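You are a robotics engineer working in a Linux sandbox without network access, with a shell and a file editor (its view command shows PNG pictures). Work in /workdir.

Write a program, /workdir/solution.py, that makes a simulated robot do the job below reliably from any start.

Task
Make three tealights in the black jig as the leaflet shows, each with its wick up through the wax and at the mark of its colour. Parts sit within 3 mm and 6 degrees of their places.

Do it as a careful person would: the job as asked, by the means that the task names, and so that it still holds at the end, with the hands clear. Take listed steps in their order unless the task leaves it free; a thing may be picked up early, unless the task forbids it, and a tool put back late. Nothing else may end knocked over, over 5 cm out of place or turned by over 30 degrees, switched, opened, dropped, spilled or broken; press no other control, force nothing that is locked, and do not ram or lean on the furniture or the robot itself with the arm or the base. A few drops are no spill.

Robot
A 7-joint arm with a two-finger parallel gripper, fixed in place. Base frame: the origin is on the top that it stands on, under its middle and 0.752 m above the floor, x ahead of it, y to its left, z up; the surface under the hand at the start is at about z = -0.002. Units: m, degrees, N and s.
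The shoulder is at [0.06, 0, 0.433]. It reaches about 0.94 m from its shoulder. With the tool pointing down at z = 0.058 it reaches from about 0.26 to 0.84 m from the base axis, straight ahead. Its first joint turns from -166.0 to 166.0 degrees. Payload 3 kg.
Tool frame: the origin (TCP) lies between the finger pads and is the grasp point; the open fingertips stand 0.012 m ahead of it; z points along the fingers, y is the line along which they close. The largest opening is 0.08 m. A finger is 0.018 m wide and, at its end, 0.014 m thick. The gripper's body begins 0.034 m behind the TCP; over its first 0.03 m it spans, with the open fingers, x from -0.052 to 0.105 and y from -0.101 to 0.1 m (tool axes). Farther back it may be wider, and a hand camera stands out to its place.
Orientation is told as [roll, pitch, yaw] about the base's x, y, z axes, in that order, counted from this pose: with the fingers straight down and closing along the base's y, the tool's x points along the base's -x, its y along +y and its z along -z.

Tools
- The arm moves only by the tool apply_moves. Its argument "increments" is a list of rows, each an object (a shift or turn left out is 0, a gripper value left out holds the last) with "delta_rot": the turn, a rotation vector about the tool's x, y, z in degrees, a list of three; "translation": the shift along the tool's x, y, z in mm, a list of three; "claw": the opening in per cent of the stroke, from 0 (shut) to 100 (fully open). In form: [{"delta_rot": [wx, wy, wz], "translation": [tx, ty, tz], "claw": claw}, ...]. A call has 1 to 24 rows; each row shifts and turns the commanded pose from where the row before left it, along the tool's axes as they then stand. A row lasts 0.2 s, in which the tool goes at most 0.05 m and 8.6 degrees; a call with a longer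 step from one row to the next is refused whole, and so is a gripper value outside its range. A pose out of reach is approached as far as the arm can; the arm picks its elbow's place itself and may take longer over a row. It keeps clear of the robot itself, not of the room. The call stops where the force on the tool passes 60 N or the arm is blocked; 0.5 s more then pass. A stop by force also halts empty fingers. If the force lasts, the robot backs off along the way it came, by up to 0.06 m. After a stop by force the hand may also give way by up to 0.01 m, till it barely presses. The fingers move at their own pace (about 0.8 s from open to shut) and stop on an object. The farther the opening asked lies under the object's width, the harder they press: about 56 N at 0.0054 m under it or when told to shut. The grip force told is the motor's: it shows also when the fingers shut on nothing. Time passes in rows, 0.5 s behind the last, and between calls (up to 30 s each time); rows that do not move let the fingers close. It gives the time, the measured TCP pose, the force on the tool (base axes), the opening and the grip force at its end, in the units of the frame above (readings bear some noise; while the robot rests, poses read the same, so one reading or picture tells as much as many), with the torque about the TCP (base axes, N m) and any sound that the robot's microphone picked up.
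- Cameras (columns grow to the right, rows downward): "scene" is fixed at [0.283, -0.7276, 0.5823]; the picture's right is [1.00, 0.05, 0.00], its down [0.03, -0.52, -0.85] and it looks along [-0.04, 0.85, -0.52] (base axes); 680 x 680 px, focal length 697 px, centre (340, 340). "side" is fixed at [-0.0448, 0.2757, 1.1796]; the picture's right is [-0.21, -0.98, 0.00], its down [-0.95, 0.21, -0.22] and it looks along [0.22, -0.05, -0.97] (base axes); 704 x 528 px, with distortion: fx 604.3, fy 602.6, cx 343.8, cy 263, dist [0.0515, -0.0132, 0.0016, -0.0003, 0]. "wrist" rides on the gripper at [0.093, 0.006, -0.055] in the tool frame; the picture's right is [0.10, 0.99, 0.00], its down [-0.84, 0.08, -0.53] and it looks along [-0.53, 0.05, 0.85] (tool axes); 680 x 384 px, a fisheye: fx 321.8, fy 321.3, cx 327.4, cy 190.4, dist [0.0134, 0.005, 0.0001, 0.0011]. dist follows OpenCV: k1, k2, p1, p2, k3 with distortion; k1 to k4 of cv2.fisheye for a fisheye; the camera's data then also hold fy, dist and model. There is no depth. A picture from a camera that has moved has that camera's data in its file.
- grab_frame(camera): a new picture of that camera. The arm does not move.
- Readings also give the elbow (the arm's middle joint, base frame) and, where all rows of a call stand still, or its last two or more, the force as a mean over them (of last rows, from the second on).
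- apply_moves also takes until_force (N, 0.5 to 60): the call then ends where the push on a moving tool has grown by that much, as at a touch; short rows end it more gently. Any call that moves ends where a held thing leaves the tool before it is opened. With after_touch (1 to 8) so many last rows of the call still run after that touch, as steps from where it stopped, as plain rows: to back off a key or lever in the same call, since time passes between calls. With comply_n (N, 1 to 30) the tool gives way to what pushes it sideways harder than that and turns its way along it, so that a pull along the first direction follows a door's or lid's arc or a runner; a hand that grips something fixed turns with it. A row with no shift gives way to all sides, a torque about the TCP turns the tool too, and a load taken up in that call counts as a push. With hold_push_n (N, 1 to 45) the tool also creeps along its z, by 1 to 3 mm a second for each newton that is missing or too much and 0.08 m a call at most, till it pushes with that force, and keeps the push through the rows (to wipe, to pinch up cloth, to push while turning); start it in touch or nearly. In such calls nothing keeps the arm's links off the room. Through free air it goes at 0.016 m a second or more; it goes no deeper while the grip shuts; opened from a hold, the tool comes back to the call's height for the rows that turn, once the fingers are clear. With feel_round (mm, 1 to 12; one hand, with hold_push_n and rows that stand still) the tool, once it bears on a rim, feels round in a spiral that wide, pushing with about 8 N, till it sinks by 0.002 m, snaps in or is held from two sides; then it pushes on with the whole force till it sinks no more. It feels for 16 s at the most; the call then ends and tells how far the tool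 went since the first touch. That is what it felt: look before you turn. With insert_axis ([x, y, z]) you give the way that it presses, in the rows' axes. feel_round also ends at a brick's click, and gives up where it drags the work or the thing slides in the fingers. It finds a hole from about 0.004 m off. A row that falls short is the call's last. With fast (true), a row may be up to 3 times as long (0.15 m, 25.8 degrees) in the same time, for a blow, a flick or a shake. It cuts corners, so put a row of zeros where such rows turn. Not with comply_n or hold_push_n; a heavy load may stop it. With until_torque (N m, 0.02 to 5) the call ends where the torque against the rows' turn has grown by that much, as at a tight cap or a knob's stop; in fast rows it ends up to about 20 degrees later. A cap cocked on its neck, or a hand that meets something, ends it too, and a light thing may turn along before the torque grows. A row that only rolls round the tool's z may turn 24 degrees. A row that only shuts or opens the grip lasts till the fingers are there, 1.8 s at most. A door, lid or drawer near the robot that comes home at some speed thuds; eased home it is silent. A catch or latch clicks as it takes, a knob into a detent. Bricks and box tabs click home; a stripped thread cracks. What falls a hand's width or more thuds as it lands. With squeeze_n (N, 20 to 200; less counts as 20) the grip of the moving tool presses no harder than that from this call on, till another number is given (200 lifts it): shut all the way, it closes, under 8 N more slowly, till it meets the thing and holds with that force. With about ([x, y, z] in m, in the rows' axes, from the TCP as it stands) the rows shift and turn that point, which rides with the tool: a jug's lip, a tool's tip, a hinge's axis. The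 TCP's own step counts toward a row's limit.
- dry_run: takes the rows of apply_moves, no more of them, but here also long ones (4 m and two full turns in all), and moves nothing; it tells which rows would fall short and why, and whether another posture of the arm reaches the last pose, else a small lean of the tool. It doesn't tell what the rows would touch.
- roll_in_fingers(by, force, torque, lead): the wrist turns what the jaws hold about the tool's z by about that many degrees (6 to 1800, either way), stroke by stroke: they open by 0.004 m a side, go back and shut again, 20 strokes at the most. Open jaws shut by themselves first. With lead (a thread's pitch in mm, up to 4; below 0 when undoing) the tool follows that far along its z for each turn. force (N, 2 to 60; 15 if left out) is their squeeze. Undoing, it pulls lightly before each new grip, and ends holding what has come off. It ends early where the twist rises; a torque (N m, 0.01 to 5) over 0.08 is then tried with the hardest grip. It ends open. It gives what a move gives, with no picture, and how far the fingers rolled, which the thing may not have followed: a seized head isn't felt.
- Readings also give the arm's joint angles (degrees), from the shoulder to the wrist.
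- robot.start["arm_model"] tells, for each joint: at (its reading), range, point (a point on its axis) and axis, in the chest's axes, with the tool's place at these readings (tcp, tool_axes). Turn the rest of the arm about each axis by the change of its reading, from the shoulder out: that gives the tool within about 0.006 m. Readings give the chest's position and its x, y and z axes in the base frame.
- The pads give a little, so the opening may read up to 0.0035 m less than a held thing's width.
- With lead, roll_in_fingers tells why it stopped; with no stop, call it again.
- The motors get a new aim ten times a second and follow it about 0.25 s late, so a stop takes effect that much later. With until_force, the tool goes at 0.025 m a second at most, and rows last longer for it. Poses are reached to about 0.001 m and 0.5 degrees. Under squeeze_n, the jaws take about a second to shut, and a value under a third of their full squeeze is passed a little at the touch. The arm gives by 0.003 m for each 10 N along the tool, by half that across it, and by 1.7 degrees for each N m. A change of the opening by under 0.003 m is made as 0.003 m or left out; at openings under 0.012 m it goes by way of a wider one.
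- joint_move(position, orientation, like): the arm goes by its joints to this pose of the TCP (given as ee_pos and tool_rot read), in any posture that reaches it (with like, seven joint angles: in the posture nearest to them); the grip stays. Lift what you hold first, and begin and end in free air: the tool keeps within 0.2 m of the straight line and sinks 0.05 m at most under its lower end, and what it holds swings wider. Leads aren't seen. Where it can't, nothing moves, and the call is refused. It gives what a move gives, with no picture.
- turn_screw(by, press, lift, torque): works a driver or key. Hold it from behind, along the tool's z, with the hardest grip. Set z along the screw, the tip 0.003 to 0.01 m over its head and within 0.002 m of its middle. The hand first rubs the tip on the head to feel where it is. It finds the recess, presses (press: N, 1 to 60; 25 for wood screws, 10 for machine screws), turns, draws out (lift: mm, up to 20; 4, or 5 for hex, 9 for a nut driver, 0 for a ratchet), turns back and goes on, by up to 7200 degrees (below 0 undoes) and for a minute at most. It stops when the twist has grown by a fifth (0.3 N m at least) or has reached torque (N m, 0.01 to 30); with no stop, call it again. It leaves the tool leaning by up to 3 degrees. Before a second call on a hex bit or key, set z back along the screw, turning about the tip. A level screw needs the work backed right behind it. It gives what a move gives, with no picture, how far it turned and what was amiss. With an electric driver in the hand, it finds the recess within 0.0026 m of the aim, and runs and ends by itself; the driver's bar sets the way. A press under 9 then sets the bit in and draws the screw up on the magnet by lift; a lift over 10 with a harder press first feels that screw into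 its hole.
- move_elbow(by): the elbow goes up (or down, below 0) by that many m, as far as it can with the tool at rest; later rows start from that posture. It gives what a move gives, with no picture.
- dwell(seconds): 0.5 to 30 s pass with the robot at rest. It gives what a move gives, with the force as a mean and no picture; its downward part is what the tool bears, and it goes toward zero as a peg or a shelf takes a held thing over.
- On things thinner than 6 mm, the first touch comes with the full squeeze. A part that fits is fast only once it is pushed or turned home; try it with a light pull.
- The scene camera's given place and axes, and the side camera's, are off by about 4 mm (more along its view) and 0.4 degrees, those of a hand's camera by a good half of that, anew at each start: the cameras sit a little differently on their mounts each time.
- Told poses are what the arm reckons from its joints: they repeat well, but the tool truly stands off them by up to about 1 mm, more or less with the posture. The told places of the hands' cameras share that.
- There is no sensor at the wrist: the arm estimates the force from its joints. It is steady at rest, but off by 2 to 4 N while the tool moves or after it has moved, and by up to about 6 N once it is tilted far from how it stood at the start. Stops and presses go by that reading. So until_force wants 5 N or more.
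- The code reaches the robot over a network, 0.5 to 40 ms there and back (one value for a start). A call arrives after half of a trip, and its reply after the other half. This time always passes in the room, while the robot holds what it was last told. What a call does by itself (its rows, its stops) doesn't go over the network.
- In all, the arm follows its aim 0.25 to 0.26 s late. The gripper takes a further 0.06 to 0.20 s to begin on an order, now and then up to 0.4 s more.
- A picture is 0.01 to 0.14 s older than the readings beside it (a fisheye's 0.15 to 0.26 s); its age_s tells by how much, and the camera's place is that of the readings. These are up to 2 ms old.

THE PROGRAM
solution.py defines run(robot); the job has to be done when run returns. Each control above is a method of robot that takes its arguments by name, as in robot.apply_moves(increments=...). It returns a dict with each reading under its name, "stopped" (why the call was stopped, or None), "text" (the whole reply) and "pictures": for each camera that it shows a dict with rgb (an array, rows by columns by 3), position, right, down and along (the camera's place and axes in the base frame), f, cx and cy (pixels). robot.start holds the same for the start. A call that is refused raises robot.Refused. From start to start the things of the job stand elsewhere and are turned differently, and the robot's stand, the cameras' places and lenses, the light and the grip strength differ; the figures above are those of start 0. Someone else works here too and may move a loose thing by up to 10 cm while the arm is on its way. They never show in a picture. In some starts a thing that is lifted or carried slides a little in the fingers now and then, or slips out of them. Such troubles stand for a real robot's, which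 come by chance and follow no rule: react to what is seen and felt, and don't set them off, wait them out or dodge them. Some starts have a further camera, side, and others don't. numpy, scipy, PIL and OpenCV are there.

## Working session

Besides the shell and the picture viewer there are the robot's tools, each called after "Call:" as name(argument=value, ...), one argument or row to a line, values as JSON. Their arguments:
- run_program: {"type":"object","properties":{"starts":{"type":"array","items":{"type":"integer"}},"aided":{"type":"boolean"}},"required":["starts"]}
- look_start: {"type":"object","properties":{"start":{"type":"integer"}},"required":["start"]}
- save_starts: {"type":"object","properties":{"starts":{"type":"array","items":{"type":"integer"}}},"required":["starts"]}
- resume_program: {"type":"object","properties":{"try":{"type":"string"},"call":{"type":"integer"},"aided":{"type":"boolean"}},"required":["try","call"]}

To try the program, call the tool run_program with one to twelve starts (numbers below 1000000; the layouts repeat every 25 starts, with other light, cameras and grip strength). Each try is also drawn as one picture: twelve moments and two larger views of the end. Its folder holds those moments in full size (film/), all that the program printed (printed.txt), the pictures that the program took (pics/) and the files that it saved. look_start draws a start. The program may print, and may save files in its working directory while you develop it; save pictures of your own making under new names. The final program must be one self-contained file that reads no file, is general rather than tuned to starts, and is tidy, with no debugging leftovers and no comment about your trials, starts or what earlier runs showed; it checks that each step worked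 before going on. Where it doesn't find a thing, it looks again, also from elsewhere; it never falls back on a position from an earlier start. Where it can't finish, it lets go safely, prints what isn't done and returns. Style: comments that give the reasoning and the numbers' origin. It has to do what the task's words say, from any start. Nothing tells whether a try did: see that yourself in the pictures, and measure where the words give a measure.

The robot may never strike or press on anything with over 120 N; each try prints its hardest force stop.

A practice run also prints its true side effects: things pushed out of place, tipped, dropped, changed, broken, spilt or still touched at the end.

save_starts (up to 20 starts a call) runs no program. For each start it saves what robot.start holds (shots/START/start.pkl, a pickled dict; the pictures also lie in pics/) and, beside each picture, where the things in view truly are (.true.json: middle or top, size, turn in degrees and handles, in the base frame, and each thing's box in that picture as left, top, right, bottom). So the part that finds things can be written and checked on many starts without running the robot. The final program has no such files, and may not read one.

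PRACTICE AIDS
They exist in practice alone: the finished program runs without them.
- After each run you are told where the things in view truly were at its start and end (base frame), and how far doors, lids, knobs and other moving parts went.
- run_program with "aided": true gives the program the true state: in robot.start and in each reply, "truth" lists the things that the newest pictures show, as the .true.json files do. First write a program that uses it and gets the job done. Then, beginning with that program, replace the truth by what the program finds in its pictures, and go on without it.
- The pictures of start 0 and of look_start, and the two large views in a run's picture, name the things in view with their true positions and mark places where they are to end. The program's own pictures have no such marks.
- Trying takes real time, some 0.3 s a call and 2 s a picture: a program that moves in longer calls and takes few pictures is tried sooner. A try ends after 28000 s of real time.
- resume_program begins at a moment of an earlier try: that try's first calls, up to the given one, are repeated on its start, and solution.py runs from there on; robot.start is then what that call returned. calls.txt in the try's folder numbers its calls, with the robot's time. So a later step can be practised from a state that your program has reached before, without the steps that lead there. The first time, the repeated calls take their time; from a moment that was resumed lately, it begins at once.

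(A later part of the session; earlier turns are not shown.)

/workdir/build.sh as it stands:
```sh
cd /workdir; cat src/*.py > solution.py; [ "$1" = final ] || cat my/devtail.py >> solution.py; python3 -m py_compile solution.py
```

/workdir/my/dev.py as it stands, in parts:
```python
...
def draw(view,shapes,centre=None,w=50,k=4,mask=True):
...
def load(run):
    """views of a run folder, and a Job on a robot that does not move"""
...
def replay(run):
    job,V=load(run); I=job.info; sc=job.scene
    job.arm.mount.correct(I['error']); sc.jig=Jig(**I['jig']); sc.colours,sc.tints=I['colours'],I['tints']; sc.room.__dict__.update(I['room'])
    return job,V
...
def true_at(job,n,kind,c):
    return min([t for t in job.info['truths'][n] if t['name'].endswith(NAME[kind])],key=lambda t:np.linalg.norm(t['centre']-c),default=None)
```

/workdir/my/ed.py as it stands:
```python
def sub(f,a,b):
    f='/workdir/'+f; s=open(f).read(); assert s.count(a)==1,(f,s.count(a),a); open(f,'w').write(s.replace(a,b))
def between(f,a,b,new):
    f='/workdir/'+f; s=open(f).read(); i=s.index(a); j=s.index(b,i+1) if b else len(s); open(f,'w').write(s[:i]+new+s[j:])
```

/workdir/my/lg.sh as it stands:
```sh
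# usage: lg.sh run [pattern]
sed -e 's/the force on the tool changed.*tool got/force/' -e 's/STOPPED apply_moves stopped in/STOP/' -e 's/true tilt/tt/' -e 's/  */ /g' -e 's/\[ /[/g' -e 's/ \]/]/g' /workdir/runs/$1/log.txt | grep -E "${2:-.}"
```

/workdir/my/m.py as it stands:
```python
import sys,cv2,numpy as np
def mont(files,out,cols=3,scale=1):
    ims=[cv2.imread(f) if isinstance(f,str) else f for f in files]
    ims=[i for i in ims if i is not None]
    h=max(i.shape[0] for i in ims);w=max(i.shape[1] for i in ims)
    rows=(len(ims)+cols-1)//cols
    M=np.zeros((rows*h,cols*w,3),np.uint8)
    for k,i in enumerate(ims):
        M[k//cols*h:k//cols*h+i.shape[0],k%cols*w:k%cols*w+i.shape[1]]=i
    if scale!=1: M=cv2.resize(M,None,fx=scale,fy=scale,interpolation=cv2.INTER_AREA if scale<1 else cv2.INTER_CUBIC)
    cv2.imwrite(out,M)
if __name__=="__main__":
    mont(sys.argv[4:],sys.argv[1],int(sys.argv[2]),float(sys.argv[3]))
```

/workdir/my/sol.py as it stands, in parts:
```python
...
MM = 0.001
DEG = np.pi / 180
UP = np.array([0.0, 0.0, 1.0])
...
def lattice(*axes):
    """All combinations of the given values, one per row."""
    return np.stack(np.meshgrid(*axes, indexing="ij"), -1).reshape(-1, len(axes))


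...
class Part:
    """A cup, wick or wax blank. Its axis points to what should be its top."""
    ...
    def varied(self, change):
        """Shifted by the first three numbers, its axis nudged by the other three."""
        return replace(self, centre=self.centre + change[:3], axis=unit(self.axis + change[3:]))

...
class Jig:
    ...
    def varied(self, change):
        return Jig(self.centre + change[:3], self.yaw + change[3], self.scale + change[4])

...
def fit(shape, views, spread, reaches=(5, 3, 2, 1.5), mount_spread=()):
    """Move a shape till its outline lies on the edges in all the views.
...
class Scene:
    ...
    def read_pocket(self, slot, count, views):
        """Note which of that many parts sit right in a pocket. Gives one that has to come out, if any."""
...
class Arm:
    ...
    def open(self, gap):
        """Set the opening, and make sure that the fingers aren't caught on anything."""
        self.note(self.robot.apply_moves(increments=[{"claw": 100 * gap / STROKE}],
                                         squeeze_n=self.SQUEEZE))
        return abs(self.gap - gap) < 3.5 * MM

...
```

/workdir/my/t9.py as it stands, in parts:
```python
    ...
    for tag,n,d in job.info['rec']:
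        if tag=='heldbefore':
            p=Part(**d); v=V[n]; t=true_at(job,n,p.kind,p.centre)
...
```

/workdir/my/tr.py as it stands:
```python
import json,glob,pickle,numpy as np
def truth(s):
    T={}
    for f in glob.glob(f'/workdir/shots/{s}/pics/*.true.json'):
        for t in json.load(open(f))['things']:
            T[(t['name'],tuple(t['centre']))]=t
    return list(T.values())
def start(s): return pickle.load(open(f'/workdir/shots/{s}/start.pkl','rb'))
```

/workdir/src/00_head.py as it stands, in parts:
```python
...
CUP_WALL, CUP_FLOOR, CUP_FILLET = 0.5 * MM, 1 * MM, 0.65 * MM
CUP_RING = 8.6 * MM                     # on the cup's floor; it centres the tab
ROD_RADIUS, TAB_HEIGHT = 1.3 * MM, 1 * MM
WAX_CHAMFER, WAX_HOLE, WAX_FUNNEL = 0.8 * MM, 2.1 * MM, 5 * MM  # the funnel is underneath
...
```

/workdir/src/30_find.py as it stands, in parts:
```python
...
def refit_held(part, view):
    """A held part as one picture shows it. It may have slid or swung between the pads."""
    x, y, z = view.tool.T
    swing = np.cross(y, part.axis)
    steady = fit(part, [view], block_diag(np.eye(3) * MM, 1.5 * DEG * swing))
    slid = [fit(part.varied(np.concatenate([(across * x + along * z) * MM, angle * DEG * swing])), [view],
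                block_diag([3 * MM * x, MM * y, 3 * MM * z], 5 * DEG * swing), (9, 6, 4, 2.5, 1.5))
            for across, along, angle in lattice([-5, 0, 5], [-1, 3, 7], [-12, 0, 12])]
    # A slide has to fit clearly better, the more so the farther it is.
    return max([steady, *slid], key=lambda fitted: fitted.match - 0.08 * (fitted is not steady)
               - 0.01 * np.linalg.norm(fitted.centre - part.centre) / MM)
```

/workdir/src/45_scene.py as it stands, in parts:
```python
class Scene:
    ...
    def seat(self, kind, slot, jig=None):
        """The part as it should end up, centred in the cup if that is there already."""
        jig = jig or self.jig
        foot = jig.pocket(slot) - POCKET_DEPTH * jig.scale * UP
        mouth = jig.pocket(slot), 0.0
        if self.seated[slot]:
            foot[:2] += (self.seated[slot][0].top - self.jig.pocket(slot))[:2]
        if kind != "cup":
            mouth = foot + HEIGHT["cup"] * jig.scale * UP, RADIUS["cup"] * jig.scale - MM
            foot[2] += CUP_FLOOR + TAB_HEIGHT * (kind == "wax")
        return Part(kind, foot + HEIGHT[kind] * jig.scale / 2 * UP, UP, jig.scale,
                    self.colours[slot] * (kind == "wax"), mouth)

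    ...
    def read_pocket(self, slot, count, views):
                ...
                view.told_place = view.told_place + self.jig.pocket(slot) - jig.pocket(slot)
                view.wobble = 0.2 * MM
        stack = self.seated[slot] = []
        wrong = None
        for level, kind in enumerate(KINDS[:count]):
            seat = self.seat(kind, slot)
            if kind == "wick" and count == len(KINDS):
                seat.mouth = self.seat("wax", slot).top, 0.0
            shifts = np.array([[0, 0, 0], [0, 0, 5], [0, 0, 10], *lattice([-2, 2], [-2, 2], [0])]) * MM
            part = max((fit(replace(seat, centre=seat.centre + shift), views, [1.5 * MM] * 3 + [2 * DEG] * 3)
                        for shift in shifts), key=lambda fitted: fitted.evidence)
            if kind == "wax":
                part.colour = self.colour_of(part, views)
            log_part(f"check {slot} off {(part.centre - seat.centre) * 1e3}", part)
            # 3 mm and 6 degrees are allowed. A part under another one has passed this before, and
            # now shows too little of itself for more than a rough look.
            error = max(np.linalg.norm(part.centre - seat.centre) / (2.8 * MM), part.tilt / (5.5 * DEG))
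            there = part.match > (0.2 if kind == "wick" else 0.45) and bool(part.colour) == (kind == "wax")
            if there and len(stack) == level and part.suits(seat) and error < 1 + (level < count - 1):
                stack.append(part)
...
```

```bash
cd /workdir/my && cat o1.txt | tail -3; for r in 013_start1 013_start13 013_start20 013_start6 013_start9 012_start5; do echo $r; sh lg.sh $r 'check . off.* wax' | cut -c1-150; done
```

```text
013_start9 1 [0.674 0.166 0.01 ] dir -133 room 140 shape 44 [-29, 'down70/t0', 0]
013_start9 2 [0.7   0.115 0.01 ] dir -40 room 84 shape 89 [-34, 'down65/t0', 0]
wick 99.0 27 / 36 2.6s each
013_start1
[318 p116] check 0 off [-0.4 -0.4 0.7] red wax [373. 338.5 26.6] tilt 0.4 m0.75 ev44 ERR [-0. 0.5 -0.4] tt 0
[351 p127] check 1 off [-0.6 0.1 0.9] yellow wax [433.1 303.8 27.] tilt 0.5 m0.79 ev47 ERR [0.1 -0.2 -0.] tt 0
[389 p138] check 2 off [-0.3 0.1 0.6] green wax [492. 269.4 26.9] tilt 0.2 m0.74 ev43 ERR [-1. 0.4 -0.1] tt 0
[396 p141] check 0 off [-0.4 -0.4 0.7] red wax [372.5 338.1 27.] tilt 0.2 m0.76 ev45 ERR [-0.5 0.1 0.] tt 0
[402 p144] check 1 off [-0.1 -0. 0.9] yellow wax [433. 303.6 26.9] tilt 0.2 m0.80 ev49 ERR [-0. -0.4 -0.1] tt 0
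[408 p147] check 2 off [-0.6 0.2 0.6] green wax [492.4 269.6 26.6] tilt 0.8 m0.75 ev42 ERR [-0.6 0.6 -0.4] tt 0
013_start13
[338 p116] check 0 off [-0.6 0. 0.8] red wax [457.6 39.4 20.8] tilt 0.6 m0.74 ev46 ERR [-0.4 0.4 -0.2] tt 0
[380 p127] check 1 off [-0.7 0.4 0.9] yellow wax [458.2 111. 20.8] tilt 0.1 m0.82 ev52 ERR [0.2 0. -0.2] tt 0
[415 p138] check 2 off [0.1 -0.3 3.] green wax [457.9 183.2 23.] tilt 1.4 m0.69 ev44 ERR [0.9 -0.8 2.] tt 0
[431 p142] check 2 off [-0.2 0.2 0.8] green wax [457.4 183.5 20.5] tilt 0.5 m0.73 ev45 ERR [-0.6 -0.5 -0.5] tt 0
[439 p145] check 0 off [-0.7 0.6 0.8] red wax [457.5 38.9 20.8] tilt 0.6 m0.75 ev44 ERR [-0.5 -0.1 -0.2] tt 0
[445 p148] check 1 off [0.1 -0.4 0.9] yellow wax [457.8 111.1 21.] tilt 0.7 m0.83 ev53 ERR [-0.2 0.1 -0.] tt 0
[453 p151] check 2 off [-0.4 0.1 0.9] green wax [457.5 183.2 20.8] tilt 1.3 m0.69 ev41 ERR [-0.5 -0.8 -0.2] tt 0
013_start20
[358 p118] check 0 off [-0.2 -0.3 0.7] red wax [232.6 353.8 16.5] tilt 0.2 m0.77 ev43 ERR [-0.4 0.8 -0.5] tt 0
[391 p129] check 1 off [-0.7 0.3 0.6] yellow wax [297.2 356.7 16.5] tilt 0.5 m0.78 ev40 ERR [-0.8 0.7 -0.5] tt 0
[427 p140] check 2 off [0.3 -0.1 0.6] green wax [363.8 359.4 16.5] tilt 0.3 m0.74 ev42 ERR [-1.2 0.4 -0.5] tt 0
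[434 p143] check 0 off [-0.1 0. 0.7] red wax [232.2 353.7 16.3] tilt 0.2 m0.74 ev40 ERR [-0.8 0.7 -0.7] tt 0
[440 p146] check 1 off [-0.7 -0.5 0.6] yellow wax [297.6 356.6 16.4] tilt 0.8 m0.76 ev41 ERR [-0.4 0.6 -0.6] tt 0
[447 p149] check 2 off [0.4 -0.2 0.5] green wax [364. 359.1 16.6] tilt 0.3 m0.75 ev40 ERR [-1. 0.1 -0.4] tt 0
013_start6
[412 p143] check 0 off [0.6 0.5 0.5] red wax [235.6 495.1 22.] tilt 0.3 m0.82 ev45 ERR [-0.4 0.1 0.] tt 0
[452 p154] check 1 off [-0.5 -0.7 0.5] yellow wax [293.2 465.5 21.8] tilt 0.2 m0.84 ev48 ERR [-0.8 0.5 -0.2] tt 0
[488 p165] check 2 off [0.2 0.1 0.5] green wax [353.9 437.4 21.4] tilt 0.1 m0.77 ev44 ERR [-1.1 1.4 -0.6] tt 0
[494 p168] check 0 off [0.1 0.1 0.5] red wax [235.5 495.2 21.7] tilt 0.2 m0.83 ev49 ERR [-0.5 0.2 -0.3] tt 0
[500 p171] check 1 off [-0.3 -0.7 0.6] yellow wax [293.3 465.4 21.7] tilt 0.5 m0.82 ev45 ERR [-0.7 0.4 -0.3] tt 0
[508 p174] check 2 off [0.1 -0. 0.4] green wax [354.3 436.5 21.5] tilt 0.3 m0.80 ev47 ERR [-0.7 0.5 -0.5] tt 0
013_start9
[334 p118] check 0 off [-0.1 0. 1.2] red wax [398.2 77.5 25.2] tilt 0.4 m0.67 ev39 ERR [0.2 0.5 0.2] tt 0
[368 p129] check 1 off [0.8 0.3 1.] yellow wax [433.1 142.4 25.] tilt 0.8 m0.82 ev51 ERR [0.1 0.4 0.] tt 0
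[400 p140] check 2 off [0.3 -0.3 0.8] green wax [468. 206. 24.9] tilt 0.5 m0.79 ev49 ERR [0. 0. -0.1] tt 0
[406 p143] check 0 off [0.1 0.4 1.5] red wax [397.6 78.2 25.4] tilt 2.2 m0.69 ev44 ERR [-0.4 1.2 0.4] tt 0
[414 p146] check 1 off [1.2 -0.6 0.8] yellow wax [433.4 141.9 25.3] tilt 0.3 m0.85 ev48 ERR [0.4 -0.1 0.3] tt 0
[420 p149] check 2 off [0.3 -0.2 0.8] green wax [467.6 206.5 25.] tilt 0.2 m0.79 ev51 ERR [-0.4 0.5 -0.] tt 0
012_start5
[340 p116] check 0 off [-1.1 -0. 0.6] red wax [381.3 190.6 24.1] tilt 0.5 m0.71 ev35 ERR [0.3 0.6 0.1] tt 0
[379 p127] check 1 off [-0.8 -0.1 0.3] yellow wax [322.3 221. 23.9] tilt 0.6 m0.78 ev42 ERR [0.3 1. -0.1] tt 0
[414 p138] check 2 off [0.1 -0.6 0.3] green wax [262.7 248. 24.2] tilt 0.2 m0.78 ev41 ERR [0.7 1. 0.2] tt 0
[423 p141] check 0 off [0.1 0.3 2.5] red wax [382.1 191.4 26.3] tilt 1.6 m0.64 ev32 ERR [1.1 1.4 2.3] tt 0
[430 p144] check 1 off [-0.6 0.3 0.4] yellow wax [322.1 220.3 24.2] tilt 0.4 m0.79 ev44 ERR [0.1 0.3 0.2] tt 0
[438 p147] check 2 off [-0.3 -0.3 0.5] green wax [262.1 247.5 24.4] tilt 0.6 m0.73 ev39 ERR [0.1 0.5 0.4] tt 0
```

```bash
cd /workdir/my && sh lg.sh 013_start6 '(held|inhand).*wick|stage|advance wick' | cut -c1-170
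```

```text
[193 p72] == advance wick 0
[207 p77] held moved [-0.5 -0.1 -0.7] -0.3 wick [288.2 743. 70.1] tilt 0.4 m0.66 ev29 ERR [-0.8 0. 0.1] tt 0
[207 p77] inhand wick [-1.2 0.5 19.7] tt 0 clock 269.9
[210 p78] held moved [-0.1 0.1 -0.1] 0.2 wick [234.8 495.2 81.5] tilt 0.3 m0.71 ev26 ERR [-1.2 1.2 -0.5] tt 0
[210 p78] inhand wick [-0.5 -0.4 19.] tt 0 clock 274.2
[212 p79] inhand low wick [-0.5 0.4 19.2] tt 0 clock 276.2
[217 p80] inhand release wick [-0.7 0.2 19.] tt 0 clock 282.9
[226 p83] == advance wick 1
[240 p88] held moved [0.1 0. 0.] -0.4 wick [188. 676.9 69.9] tilt 0.4 m0.86 ev33 ERR [-1. 0.9 -0.1] tt 0
[240 p88] inhand wick [-3.1 -1.4 20.2] tt 0 clock 309.4
[242 p89] held moved [-3.4 0.4 5.4] -8.1 wick [295.6 469.3 75.3] tilt 8.2 m0.49 ev14 ERR [0.6 3.3 -5.7] tt 1
[242 p89] inhand wick [-2.1 -0.6 20.4] tt 1 clock 311.6
[242 p89] stage pose [310.4 422.1 109.2] [60. 15. 0.] [59. 32. -0. 126. -0. 37. -0.] cost 0.16
[254 p92] == advance wick 1
[269 p97] held moved [0.1 0. 0.] -0.4 wick [308.7 417.5 83.1] tilt 0.4 m0.83 ev31 ERR [-0.3 0.5 0.1] tt 0
[269 p97] inhand wick [-1.2 -0.8 19.9] tt 0 clock 353.5
[271 p98] held moved [-4.6 0.3 7.7] -10.4 wick [295.3 469.7 73.6] tilt 10.6 m0.50 ev15 ERR [0.3 3.7 -7.4] tt 0
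[271 p98] inhand wick [-1.7 -1.4 20.5] tt 0 clock 354.7
[271 p98] stage pose [311.5 424.9 111.1] [60. 20. 0.] [60. 34. -0. 121. -0. 45. -0.] cost 0.24
[283 p101] == advance wick 1
[298 p106] held moved [0.1 -0.1 0.1] -0.3 wick [306.4 415.9 83.8] tilt 0.3 m0.84 ev32 ERR [-0.6 -0.1 1.8] tt 0
[298 p106] inhand wick [-2.9 -0.7 21.2] tt 0 clock 396.6
[300 p107] held moved [-5.4 0.4 7.5] -9.0 wick [296. 470.2 72.2] tilt 9.1 m0.48 ev13 ERR [1. 4.2 -6.8] tt 0
[300 p107] inhand wick [-2.3 -1.3 21.2] tt 0 clock 397.8
[300 p107] stage pose [309. 421.2 111.1] [60. 15. 0.] [60. 32. -0. 126. -0. 37. -0.] cost 0.25
[312 p110] == advance wick 1
[327 p115] held moved [0.1 -0.1 -0.] -0.4 wick [305.8 416.5 83.3] tilt 0.4 m0.82 ev29 ERR [-0.2 0.5 0.3] tt 0
[327 p115] inhand wick [-1.9 -0.3 19.6] tt 0 clock 436.8
[329 p116] held moved [-0.1 0. -0.] -0.0 wick [294. 466.9 81.2] tilt 0.2 m0.59 ev18 ERR [-1. 0.9 1.2] tt 0
[329 p116] inhand wick [-2. -1.5 20.5] tt 0 clock 438.0
[331 p117] inhand low wick [-1.9 -0.8 20.2] tt 0 clock 440.0
[336 p118] inhand release wick [-1.7 -1.2 19.9] tt 0 clock 446.7
[345 p121] == advance wick 2
[360 p126] held moved [-0.1 -0.1 -0.4] -0.4 wick [379.1 639.8 70.2] tilt 0.2 m0.86 ev33 ERR [-1.9 0.8 0.2] tt 0
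[360 p126] inhand wick [1.2 1.3 18.5] tt 0 clock 477.0
[363 p127] held moved [0.1 0. -0.] 0.0 wick [352.8 437. 81.2] tilt 0.1 m0.81 ev30 ERR [0.8 1. 0.2] tt 0
[363 p127] inhand wick [0.7 -0.8 18.6] tt 0 clock 482.8
[365 p128] inhand low wick [0.2 -1.1 18.7] tt 0 clock 484.8
[370 p129] inhand release wick [0.8 -0.6 18.] tt 0 clock 491.4
```

```bash
cd /workdir/my && python3 - <<'E'
from dev import *
job,V=replay('013_start6'); ims=[]
for n in (89,98,107,116):
    R=[r for r in job.info['rec'] if r[1]==n and r[0].startswith('held')]
    b,p=Part(**R[0][2]),Part(**R[1][2]); v=V[n]
    ims.append(np.vstack([cv2.resize(draw(v,s,b.centre,50,4,False),(330,330),interpolation=cv2.INTER_AREA) for s in ([],[b],[p])]))
    st=fit(b,[v],block_diag(np.eye(3)*MM,1.5*DEG*np.cross(v.tool[:,1],b.axis))); print(n,st.match,st.evidence,(st.centre-b.centre)*1e3,p.match,p.evidence)
cv2.imwrite('a.png',np.hstack(ims))
E
```

```text
89 0.05937480531553579 0.01450363375318165 [0.142 0.032 0.095] 0.48941546903475025 0.01361944394250494
98 0.08516780932499467 0.01311568086212002 [0.037 0.001 0.036] 0.5031217650783346 0.01487464838687049
107 0.26227302210156095 0.015843393862480203 [0.094 0.11  0.055] 0.4786892460450285 0.013137164629328672
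116 0.592084156311283 0.01783277848672712 [0.035 0.075 0.031] 0.592084156311283 0.01783277848672712
```

View /workdir/my/a.png

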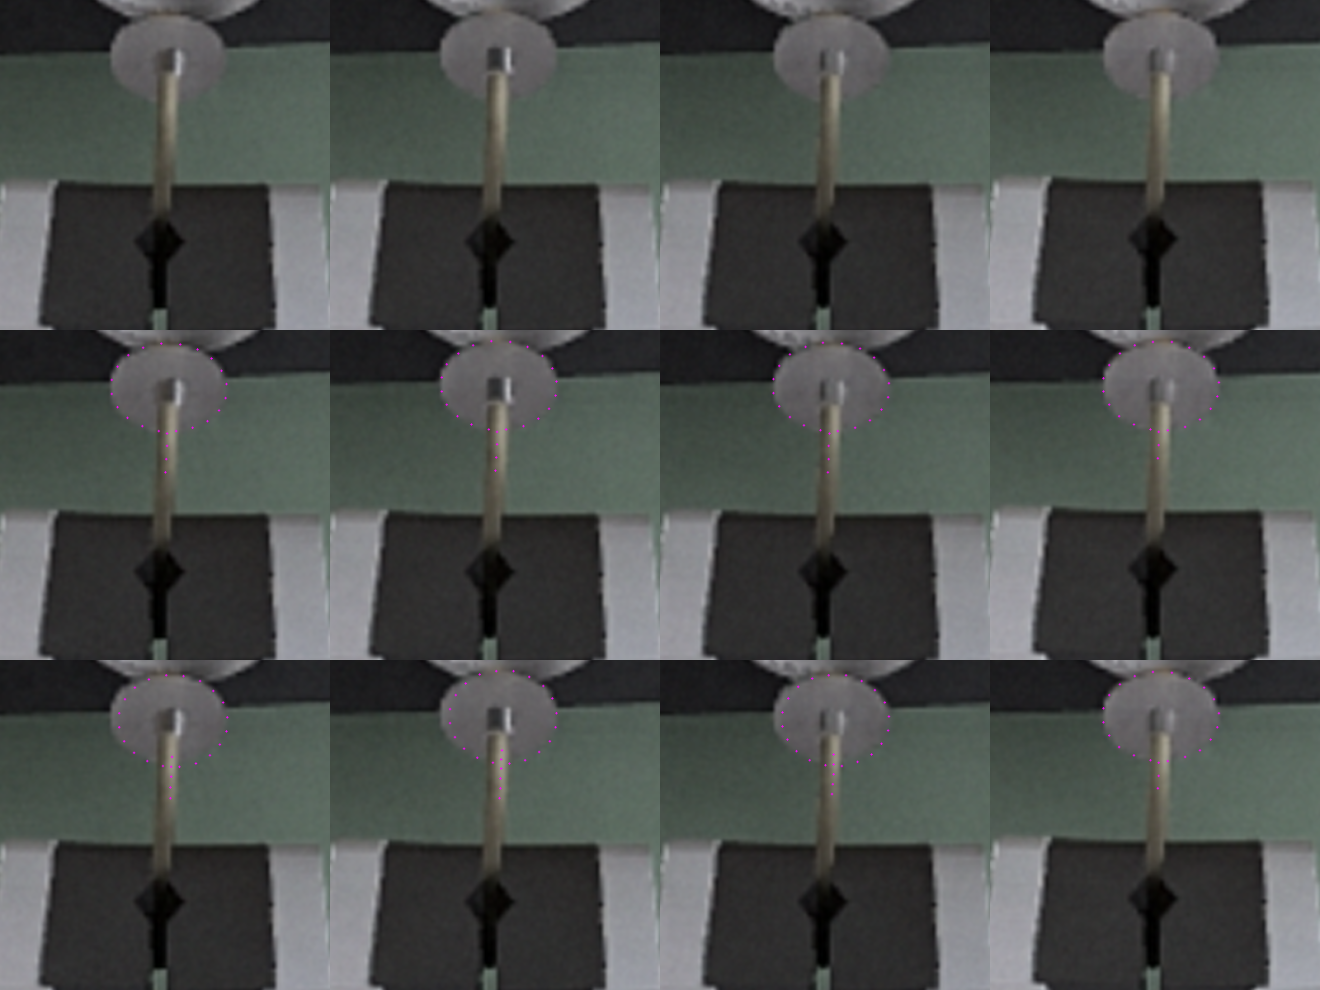

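```bash
cd /workdir/my && cat t9.py; cat > t13.py <<'E'
from dev import *
# candidates of refit_held on recorded pictures, with truth
out=[]
for run in sys.argv[2:]:
    job,V=replay(run)
    for t,n,d in job.info['rec']:
        if t!='heldbefore': continue
        part=Part(**d); view=V[n]; tr_=true_at(job,n,part.kind,part.centre)
        if not tr_: continue
        x,y,z=view.tool.T; swing=np.cross(y,part.axis)
        C=[fit(part,[view],block_diag(np.eye(3)*MM,1.5*DEG*swing))]+[fit(part.varied(np.concatenate([(a*x+l*z)*MM,g*DEG*swing])),[view],block_diag([3*MM*x,MM*y,3*MM*z],5*DEG*swing),(9,6,4,2.5,1.5)) for a,l,g in lattice([-5,0,5],[-1,3,7],[-12,0,12])]
        out.append((run,n,part.kind,np.array([[c.match,c.evidence*1e3,np.linalg.norm(c.centre-part.centre)*1e3,np.linalg.norm(c.centre-tr_['centre'])*1e3,np.linalg.norm(c.foot-part.foot)*1e3] for c in C]),np.linalg.norm(part.centre-tr_['centre'])*1e3))
pickle.dump(out,open(sys.argv[1],'wb'))
E
export OMP_NUM_THREADS=1 OPENBLAS_NUM_THREADS=1
(python3 t13.py h1.pkl 011_start10 011_start12 011_start16 011_start2 012_start0 012_start12 012_start2 012_start20 &  python3 t13.py h2.pkl 012_start5 012_start6 013_start1 013_start13 013_start20 013_start21 013_start6 013_start9; wait) 2>&1 | tail
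python3 - <<'E'
import pickle,numpy as np
D=pickle.load(open('h1.pkl','rb'))+pickle.load(open('h2.pkl','rb')); print(len(D), sum(d[4]>3 for d in D))
def ev(name,f):
    bad=[]
    for run,n,k,C,true in D:
        s=np.arange(len(C))>0; i=np.argmax(f(C,s,k))
        if C[i,3]>2.8: bad.append(f"{run[:3]}_{run[9:]}p{n}{k}:true{true:.0f} moved{C[i,2]:.0f} err{C[i,3]:.0f}")
    print(name,len(bad),bad)
ev('old',lambda C,s,k:C[:,0]-.08*s-.01*C[:,2])
for a in (.1,.2,.3):
  for b in (.01,.02,.03): ev(f'ev {a} {b}',lambda C,s,k:C[:,1]*(1-a*s-b*C[:,2]))
E
```

```text
from dev import *
np.set_printoptions(precision=1); rng=np.random.default_rng(0); S={k:[] for k in KINDS}; P={k:[] for k in KINDS}; T=0
for run in sys.argv[1:]:
    job,V=replay(run); sc=job.scene
    for tag,n,d in job.info['rec']:
        if tag=='heldbefore':
            p=Part(**d); v=V[n]; t=true_at(job,n,p.kind,p.centre)
            if not t: continue
            t0=time.time(); q=refit_held(p,v); T=time.time()-t0
            e=v.tool.T@(q.centre-t['centre'])*1e3; S[p.kind].append([*e,q.tilt/DEG-t['tilt'],q.match*10])
            mv=v.tool.T@(q.centre-p.centre)*1e3
            if np.linalg.norm(e)>2.8 or np.linalg.norm(mv)>2.5: print(run,n,p.kind,'moved',mv,'err',e,f'tilt {q.tilt/DEG:.1f}',t['tilt'],round(q.match,2))
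            x,y,z=v.tool.T
            q2=refit_held(q.varied(np.r_[x*rng.uniform(-6,6)*MM-z*rng.uniform(0,7)*MM,np.cross(y,q.axis)*rng.uniform(-12,12)*DEG]),v)
            P[p.kind].append(np.linalg.norm((q2.foot-q.foot)[:2])*1e3)
for k in KINDS: print(k,len(S[k]),np.mean(S[k],0),np.std(S[k],0),np.percentile(P[k],[50,80,90,95,100]),T)
268 17
old 13 ['011_10p110wick:true2 moved5 err4', '012_20p47cup:true7 moved5 err11', '012_6p45cup:true3 moved0 err3', '012_6p56cup:true2 moved1 err3', '012_6p67cup:true3 moved0 err3', '012_6p77wick:true2 moved4 err3', '012_6p85wick:true3 moved1 err3', '012_6p97wick:true3 moved0 err3', '012_6p107wick:true3 moved1 err3', '012_6p108wick:true3 moved0 err3', '013_6p89wick:true1 moved6 err7', '013_6p98wick:true2 moved9 err8', '013_6p107wick:true2 moved9 err8']
ev 0.1 0.01 9 ['011_10p110wick:true2 moved5 err4', '011_2p94wick:true1 moved6 err6', '012_20p47cup:true7 moved5 err11', '012_6p45cup:true3 moved0 err3', '012_6p67cup:true3 moved0 err3', '012_6p85wick:true3 moved1 err3', '012_6p97wick:true3 moved0 err3', '012_6p107wick:true3 moved1 err3', '012_6p108wick:true3 moved0 err3']
ev 0.1 0.02 9 ['011_10p110wick:true2 moved5 err4', '011_2p94wick:true1 moved6 err6', '012_20p47cup:true7 moved5 err11', '012_6p45cup:true3 moved0 err3', '012_6p67cup:true3 moved0 err3', '012_6p85wick:true3 moved1 err3', '012_6p97wick:true3 moved0 err3', '012_6p107wick:true3 moved1 err3', '012_6p108wick:true3 moved0 err3']
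ev 0.1 0.03 8 ['011_10p110wick:true2 moved5 err4', '012_20p47cup:true7 moved5 err11', '012_6p45cup:true3 moved0 err3', '012_6p67cup:true3 moved0 err3', '012_6p85wick:true3 moved1 err3', '012_6p97wick:true3 moved0 err3', '012_6p107wick:true3 moved1 err3', '012_6p108wick:true3 moved0 err3']
ev 0.2 0.01 8 ['011_10p110wick:true2 moved5 err4', '012_20p47cup:true7 moved4 err9', '012_6p45cup:true3 moved0 err3', '012_6p67cup:true3 moved0 err3', '012_6p85wick:true3 moved1 err3', '012_6p97wick:true3 moved0 err3', '012_6p107wick:true3 moved1 err3', '012_6p108wick:true3 moved0 err3']
ev 0.2 0.02 7 ['012_20p47cup:true7 moved4 err9', '012_6p45cup:true3 moved0 err3', '012_6p67cup:true3 moved0 err3', '012_6p85wick:true3 moved1 err3', '012_6p97wick:true3 moved0 err3', '012_6p107wick:true3 moved1 err3', '012_6p108wick:true3 moved0 err3']
ev 0.2 0.03 7 ['012_20p47cup:true7 moved4 err9', '012_6p45cup:true3 moved0 err3', '012_6p67cup:true3 moved0 err3', '012_6p85wick:true3 moved1 err3', '012_6p97wick:true3 moved0 err3', '012_6p107wick:true3 moved1 err3', '012_6p108wick:true3 moved0 err3']
ev 0.3 0.01 7 ['012_20p47cup:true7 moved4 err9', '012_6p45cup:true3 moved0 err3', '012_6p67cup:true3 moved0 err3', '012_6p85wick:true3 moved1 err3', '012_6p97wick:true3 moved0 err3', '012_6p107wick:true3 moved1 err3', '012_6p108wick:true3 moved0 err3']
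ev 0.3 0.02 7 ['012_20p47cup:true7 moved4 err9', '012_6p45cup:true3 moved0 err3', '012_6p67cup:true3 moved0 err3', '012_6p85wick:true3 moved1 err3', '012_6p97wick:true3 moved0 err3', '012_6p107wick:true3 moved1 err3', '012_6p108wick:true3 moved0 err3']
ev 0.3 0.03 8 ['011_10p57cup:true5 moved1 err5', '012_20p47cup:true7 moved4 err9', '012_6p45cup:true3 moved0 err3', '012_6p67cup:true3 moved0 err3', '012_6p85wick:true3 moved1 err3', '012_6p97wick:true3 moved0 err3', '012_6p107wick:true3 moved1 err3', '012_6p108wick:true3 moved0 err3']
```

```bash
cd /workdir/my && python3 - <<'E'
from ed import *
sub('src/30_find.py','''    return max([steady, *slid], key=lambda fitted: fitted.match - 0.08 * (fitted is not steady)
               - 0.01 * np.linalg.norm(fitted.centre - part.centre) / MM)''','''    return max([steady, *slid], key=lambda fitted: max(fitted.evidence, 0) * (
        1 - 0.2 * (fitted is not steady) - 0.02 * np.linalg.norm(fitted.centre - part.centre) / MM))''')
E
cat > t14.py <<'E'
from dev import *
np.set_printoptions(precision=1)
ims=[]
for run,n,slot in (('013_start13',138,2),('012_start5',141,0),('013_start9',143,0),('013_start1',116,0)):
    job,V=replay(run); sc=job.scene; views=V[n-2:n+1]
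    sc.read_pocket(slot,2,views)
    seat=sc.seat('wax',slot); P=[]
    for dz,re_ in ((0,(5,3,2,1.5)),(0.5,(5,3,2,1.5)),(0.5,(2,1.5)),(5,(5,3,2,1.5))):
        p=fit(replace(seat,centre=seat.centre+dz*MM*UP),views,[1.5*MM]*3+[2*DEG]*3,re_); print(run,dz,re_,(p.centre-seat.centre)*1e3,round(p.match,2),round(p.evidence*1e3)); P.append(p)
    ims.append(np.hstack([cv2.resize(draw(v,[q],q.top,55,4,False),(220,220),interpolation=cv2.INTER_AREA) for q in (P[2],P[3]) for v in views]))
cv2.imwrite('a.png',np.vstack(ims))
E
python3 t14.py
```

```text
013_start13 0 (5, 3, 2, 1.5) [-0.5 -0.3  0.7] 0.73 46
013_start13 0.5 (5, 3, 2, 1.5) [-0.5 -0.3  0.8] 0.73 45
013_start13 0.5 (2, 1.5) [-0.5 -0.3  0.7] 0.72 46
013_start13 5 (5, 3, 2, 1.5) [ 0.1 -0.3  3. ] 0.65 39
012_start5 0 (5, 3, 2, 1.5) [-1.2 -0.4  0.8] 0.66 28
012_start5 0.5 (5, 3, 2, 1.5) [-0.3 -0.2  2.3] 0.64 32
012_start5 0.5 (2, 1.5) [-0.9 -0.5  0.5] 0.74 38
012_start5 5 (5, 3, 2, 1.5) [-0.3 -0.2  2.5] 0.64 32
013_start9 0 (5, 3, 2, 1.5) [0.1 0.4 1.5] 0.69 43
013_start9 0.5 (5, 3, 2, 1.5) [-0.   0.4  1.6] 0.67 41
013_start9 0.5 (2, 1.5) [ 0.2 -0.2  0.8] 0.73 48
013_start9 5 (5, 3, 2, 1.5) [ 0.2 -0.1  2.8] 0.63 39
013_start1 0 (5, 3, 2, 1.5) [-0.4  0.   0.7] 0.74 43
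013_start1 0.5 (5, 3, 2, 1.5) [-0.4  0.   0.7] 0.75 44
013_start1 0.5 (2, 1.5) [-0.4  0.   0.7] 0.75 44
013_start1 5 (5, 3, 2, 1.5) [-0.3  0.6  2.7] 0.64 35
```

View /workdir/my/a.png

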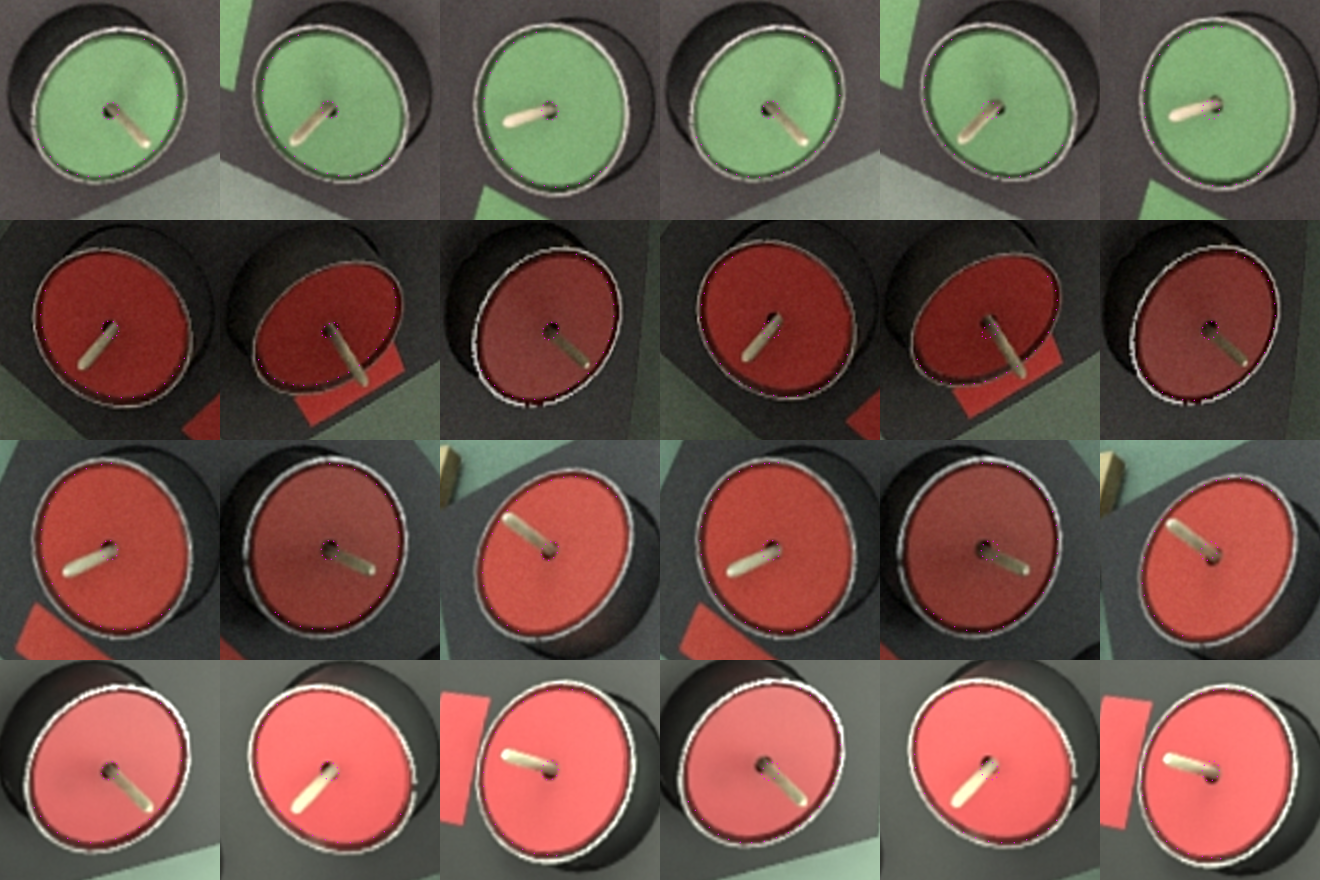

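```bash
cd /workdir/my && python3 - <<'E'
from ed import *
sub('src/45_scene.py','''            shifts = np.array([[0, 0, 0], [0, 0, 5], [0, 0, 10], *lattice([-2, 2], [-2, 2], [0])]) * MM
            part = max((fit(replace(seat, centre=seat.centre + shift), views, [1.5 * MM] * 3 + [2 * DEG] * 3)
                        for shift in shifts), key=lambda fitted: fitted.evidence)
''','''            part = fit_in_seat(seat, views)
''')
sub('src/45_scene.py','''foot[2] += CUP_FLOOR + TAB_HEIGHT * (kind == "wax")''','''foot[2] += CUP_FLOOR + CUP_RING_HEIGHT * (kind == "wax")''')
sub('src/00_head.py','''CUP_RING = 8.6 * MM                     # on the cup's floor; it centres the tab
''','''CUP_RING, CUP_RING_HEIGHT = 8.6 * MM, 1.5 * MM  # on the cup's floor; it centres the tab
''')
s=open('/workdir/src/30_find.py').read().rstrip('\n')+'''


def fit_in_seat(seat, views):
    """A part in its pocket, where it may sit to one side or have stuck on its way down."""
    spread = [1.5 * MM] * 3 + [2 * DEG] * 3
    shifts = np.vstack([lattice([0], [0], [0, 5, 10]), lattice([-2, 2], [-2, 2], [0])]) * MM
    fits = [fit(replace(seat, centre=seat.centre + shift), views, spread) for shift in shifts]
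    # The cup's rim passes for the edge of wax that sits 2 mm higher. So one fit searches
    # only close to the seat, and the farther ones have to fit better.
    return max([fit(seat, views, spread, (2, 1.5)), *fits], key=lambda fitted: max(fitted.evidence, 0) * (
        1 - 0.04 * min(np.linalg.norm(fitted.centre - seat.centre) / MM, 3)))


'''
open('/workdir/src/30_find.py','w').write(s)
E
tail -c 300 ../src/30_find.py | cat -A | tail -4; head -3 ../src/40_room.py; cd ..; sh build.sh
```

```text
    return max([fit(seat, views, spread, (2, 1.5)), *fits], key=lambda fitted: max(fitted.evidence, 0) * ($
        1 - 0.04 * min(np.linalg.norm(fitted.centre - seat.centre) / MM, 3)))$
$
$
# ---------------------------------------------------------------------------------
# The room: what the arm has to keep clear of
# ---------------------------------------------------------------------------------
```

Call:
run_program(
  starts=[21,3,4,7,8,11],
  aided=true,
)

```text
start 21: the program ran to its end; ended at 774 s after 560 calls; force stops 0; side effects: none; picture: runs/014_start21/film.png
truly, at the start (base frame, m): wicking jig middle [0.394, 0.358, 0.008], turned -28.0 degrees; steel candle cup middle [0.287, 0.549, 0.017], turned 92.0 degrees; waxed wick middle [0.221, 0.67, -0.001], turned 85.0 degrees; red wax blank middle [0.337, 0.227, 0.016], turned 56.0 degrees; steel candle cup middle [0.288, 0.247, 0.017], turned 20.0 degrees; waxed wick middle [0.365, 0.633, 0.026], turned 56.0 degrees; yellow wax blank middle [0.406, 0.727, 0.016], turned 32.0 degrees; steel candle cup middle [0.46, 0.719, 0.017], turned 155.0 degrees; waxed wick middle [0.446, 0.548, 0.026], turned 161.0 degrees; green wax blank middle [0.403, 0.174, 0.016], turned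 -141.0 degrees; mould half middle [0.142, 0.46, 0.048], turned 99.0 degrees; wax blank board middle [0.317, 0.122, 0.0], turned -101.0 degrees
truly, at the end (base frame, m): wicking jig middle [0.394, 0.358, 0.008], turned -28.0 degrees; steel candle cup middle [0.334, 0.399, 0.023], turned 61.0 degrees; waxed wick middle [0.463, 0.331, 0.032], turned -2.0 degrees; red wax blank middle [0.334, 0.399, 0.024], turned 97.0 degrees; steel candle cup middle [0.398, 0.366, 0.023], turned -25.0 degrees; waxed wick middle [0.398, 0.365, 0.032], turned 145.0 degrees; yellow wax blank middle [0.398, 0.365, 0.024], turned -148.0 degrees; steel candle cup middle [0.463, 0.331, 0.023], turned -117.0 degrees; waxed wick middle [0.334, 0.4, 0.032], turned -47.0 degrees; green wax blank middle [0.463, 0.331, 0.024], turned 96.0 degrees; wax blank board middle [0.317, 0.122, 0.0], turned -101.0 degrees; mould half middle [0.142, 0.46, 0.048], turned 99.0 degrees; tealight leaflet middle [0.594, 0.071, 0.127], turned -95.0 degrees
Pocket 3: the cup has been moved.
Pocket 1: the wick slipped out of the fingers.
All three tealights are made.

start 3: the program ran to its end; ended at 592 s after 435 calls; force stops 0; side effects: none; picture: runs/014_start3/film.png
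truly, at the start (base frame, m): wicking jig middle [0.493, 0.163, 0.01], turned 174.0 degrees; steel candle cup middle [0.309, -0.138, 0.02], turned 7.0 degrees; waxed wick middle [0.586, 0.453, 0.028], turned 113.0 degrees; red wax blank middle [0.621, 0.338, 0.019], turned -137.0 degrees; steel candle cup middle [0.28, -0.014, 0.02], turned -170.0 degrees; waxed wick middle [0.742, 0.287, 0.028], turned 116.0 degrees; yellow wax blank middle [0.68, 0.25, 0.019], turned -108.0 degrees; steel candle cup middle [0.319, -0.07, 0.02], turned 5.0 degrees; waxed wick middle [0.734, 0.245, 0.028], turned -121.0 degrees; green wax blank middle [0.69, 0.503, 0.019], turned 97.0 degrees; wax blank board middle [0.301, -0.091, 0.003], turned -136.0 degrees
truly, at the end (base frame, m): wicking jig middle [0.493, 0.163, 0.01], turned 174.0 degrees; steel candle cup middle [0.559, 0.148, 0.023], turned -7.0 degrees; waxed wick middle [0.425, 0.163, 0.032], turned -172.0 degrees; red wax blank middle [0.558, 0.148, 0.024], turned 73.0 degrees; steel candle cup middle [0.425, 0.163, 0.023], turned -122.0 degrees; waxed wick middle [0.558, 0.149, 0.032], turned 59.0 degrees; yellow wax blank middle [0.491, 0.156, 0.024], turned 72.0 degrees; steel candle cup middle [0.491, 0.156, 0.023], turned -70.0 degrees; waxed wick middle [0.491, 0.155, 0.032], turned 10.0 degrees; green wax blank middle [0.426, 0.163, 0.024], turned -99.0 degrees; wax blank board middle [0.301, -0.091, 0.003], turned -136.0 degrees
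All three tealights are made.

start 4: the program ran to its end; ended at 567 s after 435 calls; force stops 0; side effects: none; picture: runs/014_start4/film.png
truly, at the start (base frame, m): wicking jig middle [0.267, -0.217, 0.009], turned -85.0 degrees; steel candle cup middle [-0.058, -0.302, 0.019], turned 20.0 degrees; waxed wick middle [0.331, 0.094, 0.027], turned -56.0 degrees; red wax blank middle [0.41, -0.071, 0.018], turned 128.0 degrees; steel candle cup middle [0.469, -0.13, 0.019], turned -99.0 degrees; waxed wick middle [0.405, 0.032, 0.027], turned -174.0 degrees; yellow wax blank middle [0.082, -0.289, 0.018], turned -18.0 degrees; steel candle cup middle [0.121, -0.353, 0.019], turned 106.0 degrees; waxed wick middle [0.405, -0.119, 0.027], turned -170.0 degrees; green wax blank middle [0.437, 0.123, 0.018], turned -174.0 degrees; cup and wick board middle [0.432, 0.015, 0.002], turned -134.0 degrees; yellow t-shirt middle [0.44, -0.353, 0.042], its own corners (two of the hem, then the upper outer ends) [[0.405, -0.253, -0.002], [0.413, -0.288, -0.002], [0.345, -0.309, 0.027], [0.356, -0.301, 0.0]], the middle of its top edge [0.464, -0.41, 0.075], 12% lying open
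truly, at the end (base frame, m): wicking jig middle [0.268, -0.217, 0.009], turned -85.0 degrees; steel candle cup middle [0.275, -0.216, 0.023], turned 96.0 degrees; red wax blank middle [0.269, -0.15, 0.023], turned 158.0 degrees; steel candle cup middle [0.282, -0.284, 0.023], turned -113.0 degrees; yellow wax blank middle [0.275, -0.216, 0.023], turned 57.0 degrees; steel candle cup middle [0.269, -0.149, 0.023], turned -134.0 degrees; waxed wick middle [0.269, -0.149, 0.032], turned -141.0 degrees; green wax blank middle [0.282, -0.284, 0.023], turned -158.0 degrees; yellow t-shirt middle [0.44, -0.353, 0.042], its own corners (two of the hem, then the upper outer ends) [[0.405, -0.253, -0.002], [0.413, -0.288, -0.002], [0.345, -0.309, 0.027], [0.356, -0.301, 0.0]], the middle of its top edge [0.464, -0.41, 0.075], 12% lying open
All three tealights are made.

start 7: the program ran to its end; ended at 583 s after 427 calls; force stops 0; side effects: none; picture: runs/014_start7/film.png
truly, at the start (base frame, m): wicking jig middle [0.303, 0.385, 0.003], turned -168.0 degrees; steel candle cup middle [0.194, 0.683, 0.014], turned -3.0 degrees; waxed wick middle [0.253, 0.625, 0.021], turned 94.0 degrees; red wax blank middle [0.237, 0.083, 0.012], turned 7.0 degrees; steel candle cup middle [0.413, 0.019, 0.014], turned -48.0 degrees; waxed wick middle [0.373, 0.756, 0.021], turned -1.0 degrees; yellow wax blank middle [0.312, 0.74, 0.012], turned -136.0 degrees; steel candle cup middle [0.445, 0.599, 0.014], turned -124.0 degrees; waxed wick middle [0.39, 0.649, 0.021], turned 75.0 degrees; green wax blank middle [0.235, 0.147, 0.012], turned 106.0 degrees; tealight leaflet middle [0.553, -0.034, 0.124], turned -96.0 degrees; yellow t-shirt middle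 [0.591, 0.388, 0.037], its own corners (two of the hem, then the upper outer ends) [[0.498, 0.439, -0.007], [0.527, 0.418, -0.007], [0.49, 0.358, 0.022], [0.493, 0.371, -0.005]], the middle of its top edge [0.647, 0.361, 0.07], 12% lying open; wax blank board middle [0.299, 0.061, -0.003], turned -93.0 degrees
truly, at the end (base frame, m): wicking jig middle [0.303, 0.385, 0.003], turned -168.0 degrees; steel candle cup middle [0.24, 0.363, 0.017], turned 57.0 degrees; waxed wick middle [0.369, 0.393, 0.025], turned -87.0 degrees; red wax blank middle [0.369, 0.392, 0.017], turned -25.0 degrees; steel candle cup middle [0.369, 0.392, 0.017], turned -48.0 degrees; waxed wick middle [0.24, 0.363, 0.025], turned 165.0 degrees; yellow wax blank middle [0.304, 0.377, 0.017], turned -122.0 degrees; steel candle cup middle [0.305, 0.377, 0.017], turned -64.0 degrees; waxed wick middle [0.304, 0.377, 0.025], turned 120.0 degrees; green wax blank middle [0.24, 0.363, 0.017], turned 121.0 degrees; wax blank board middle [0.299, 0.061, -0.003], turned -93.0 degrees
All three tealights are made.

start 8: the program ran to its end; ended at 535 s after 413 calls; force stops 0; side effects: none; picture: runs/014_start8/film.png
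truly, at the start (base frame, m): wicking jig middle [0.363, -0.002, 0.004], turned -56.0 degrees; steel candle cup middle [0.582, 0.332, 0.015], turned 42.0 degrees; waxed wick middle [0.455, 0.248, 0.023], turned -110.0 degrees; red wax blank middle [0.274, -0.119, 0.013], turned -70.0 degrees; steel candle cup middle [0.728, 0.235, 0.015], turned -31.0 degrees; waxed wick middle [0.551, 0.252, 0.023], turned -154.0 degrees; yellow wax blank middle [0.566, 0.169, 0.013], turned -104.0 degrees; steel candle cup middle [0.267, -0.193, 0.015], turned -129.0 degrees; waxed wick middle [0.572, 0.209, 0.023], turned -39.0 degrees; green wax blank middle [0.183, -0.223, 0.013], turned 56.0 degrees; yellow t-shirt middle [0.64, -0.143, 0.037], its own corners (two of the hem, then the upper outer ends) [[0.589, -0.05, -0.007], [0.602, -0.083, -0.007], [0.539, -0.114, 0.022], [0.549, -0.104, -0.005]], the middle of its top edge [0.672, -0.196, 0.07], 12% lying open; cup and wick board middle [0.561, 0.218, -0.003], turned -131.0 degrees; mould half middle [0.837, 0.131, 0.045], turned -59.0 degrees
truly, at the end (base frame, m): wicking jig middle [0.363, -0.002, 0.004], turned -56.0 degrees; steel candle cup middle [0.329, 0.062, 0.019], turned 86.0 degrees; waxed wick middle [0.41, -0.058, 0.029], turned -155.0 degrees; red wax blank middle [0.329, 0.062, 0.02], turned 20.0 degrees; steel candle cup middle [0.41, -0.058, 0.019], turned 134.0 degrees; waxed wick middle [0.329, 0.063, 0.029], turned -125.0 degrees; yellow wax blank middle [0.369, 0.002, 0.02], turned -134.0 degrees; steel candle cup middle [0.369, 0.002, 0.019], turned -69.0 degrees; waxed wick middle [0.369, 0.002, 0.029], turned -54.0 degrees; green wax blank middle [0.41, -0.058, 0.02], turned 70.0 degrees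; yellow t-shirt middle [0.64, -0.143, 0.037], its own corners (two of the hem, then the upper outer ends) [[0.589, -0.05, -0.007], [0.602, -0.083, -0.007], [0.539, -0.114, 0.022], [0.549, -0.104, -0.005]], the middle of its top edge [0.672, -0.196, 0.07], 12% lying open; cup and wick board middle [0.561, 0.218, -0.003], turned -131.0 degrees
All three tealights are made.

start 11: the program ran to its end; ended at 563 s after 425 calls; force stops 0; side effects: none; picture: runs/014_start11/film.png
truly, at the start (base frame, m): wicking jig middle [0.458, -0.032, 0.006], turned -58.0 degrees; steel candle cup middle [0.535, 0.3, 0.005], turned 157.0 degrees; waxed wick middle [0.532, 0.224, 0.024], turned -92.0 degrees; red wax blank middle [0.274, -0.106, 0.015], turned 21.0 degrees; steel candle cup middle [0.648, 0.209, 0.017], turned 180.0 degrees; waxed wick middle [0.694, 0.109, 0.024], turned 104.0 degrees; yellow wax blank middle [0.725, 0.153, 0.015], turned 44.0 degrees; steel candle cup middle [0.23, -0.236, 0.017], turned -121.0 degrees; waxed wick middle [0.631, 0.007, 0.024], turned 46.0 degrees; green wax blank middle [0.307, -0.303, 0.015], turned -170.0 degrees; yellow t-shirt middle [0.637, -0.193, 0.04], its own corners (two of the hem, then the upper outer ends) [[0.598, -0.094, -0.004], [0.608, -0.129, -0.004], [0.541, -0.152, 0.025], [0.552, -0.143, -0.002]], the middle of its top edge [0.663, -0.25, 0.073], 12% lying open; tealight leaflet middle [0.355, -0.469, 0.127], turned -137.0 degrees; wax blank board middle [0.221, -0.225, 0.0], turned -137.0 degrees
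truly, at the end (base frame, m): wicking jig middle [0.458, -0.032, 0.006], turned -58.0 degrees; steel candle cup middle [0.429, 0.028, 0.02], turned -83.0 degrees; waxed wick middle [0.499, -0.085, 0.029], turned -135.0 degrees; red wax blank middle [0.429, 0.028, 0.021], turned 110.0 degrees; steel candle cup middle [0.464, -0.028, 0.02], turned -149.0 degrees; waxed wick middle [0.464, -0.028, 0.029], turned 136.0 degrees; yellow wax blank middle [0.463, -0.028, 0.021], turned -9.0 degrees; steel candle cup middle [0.499, -0.084, 0.02], turned -91.0 degrees; waxed wick middle [0.429, 0.028, 0.029], turned 76.0 degrees; green wax blank middle [0.499, -0.084, 0.021], turned -126.0 degrees; yellow t-shirt middle [0.637, -0.193, 0.04], its own corners (two of the hem, then the upper outer ends) [[0.598, -0.094, -0.004], [0.608, -0.129, -0.004], [0.541, -0.152, 0.025], [0.552, -0.143, -0.002]], the middle of its top edge [0.663, -0.25, 0.073], 12% lying open; cup and wick board middle [0.622, 0.153, 0.0], turned -138.0 degrees
All three tealights are made.
```

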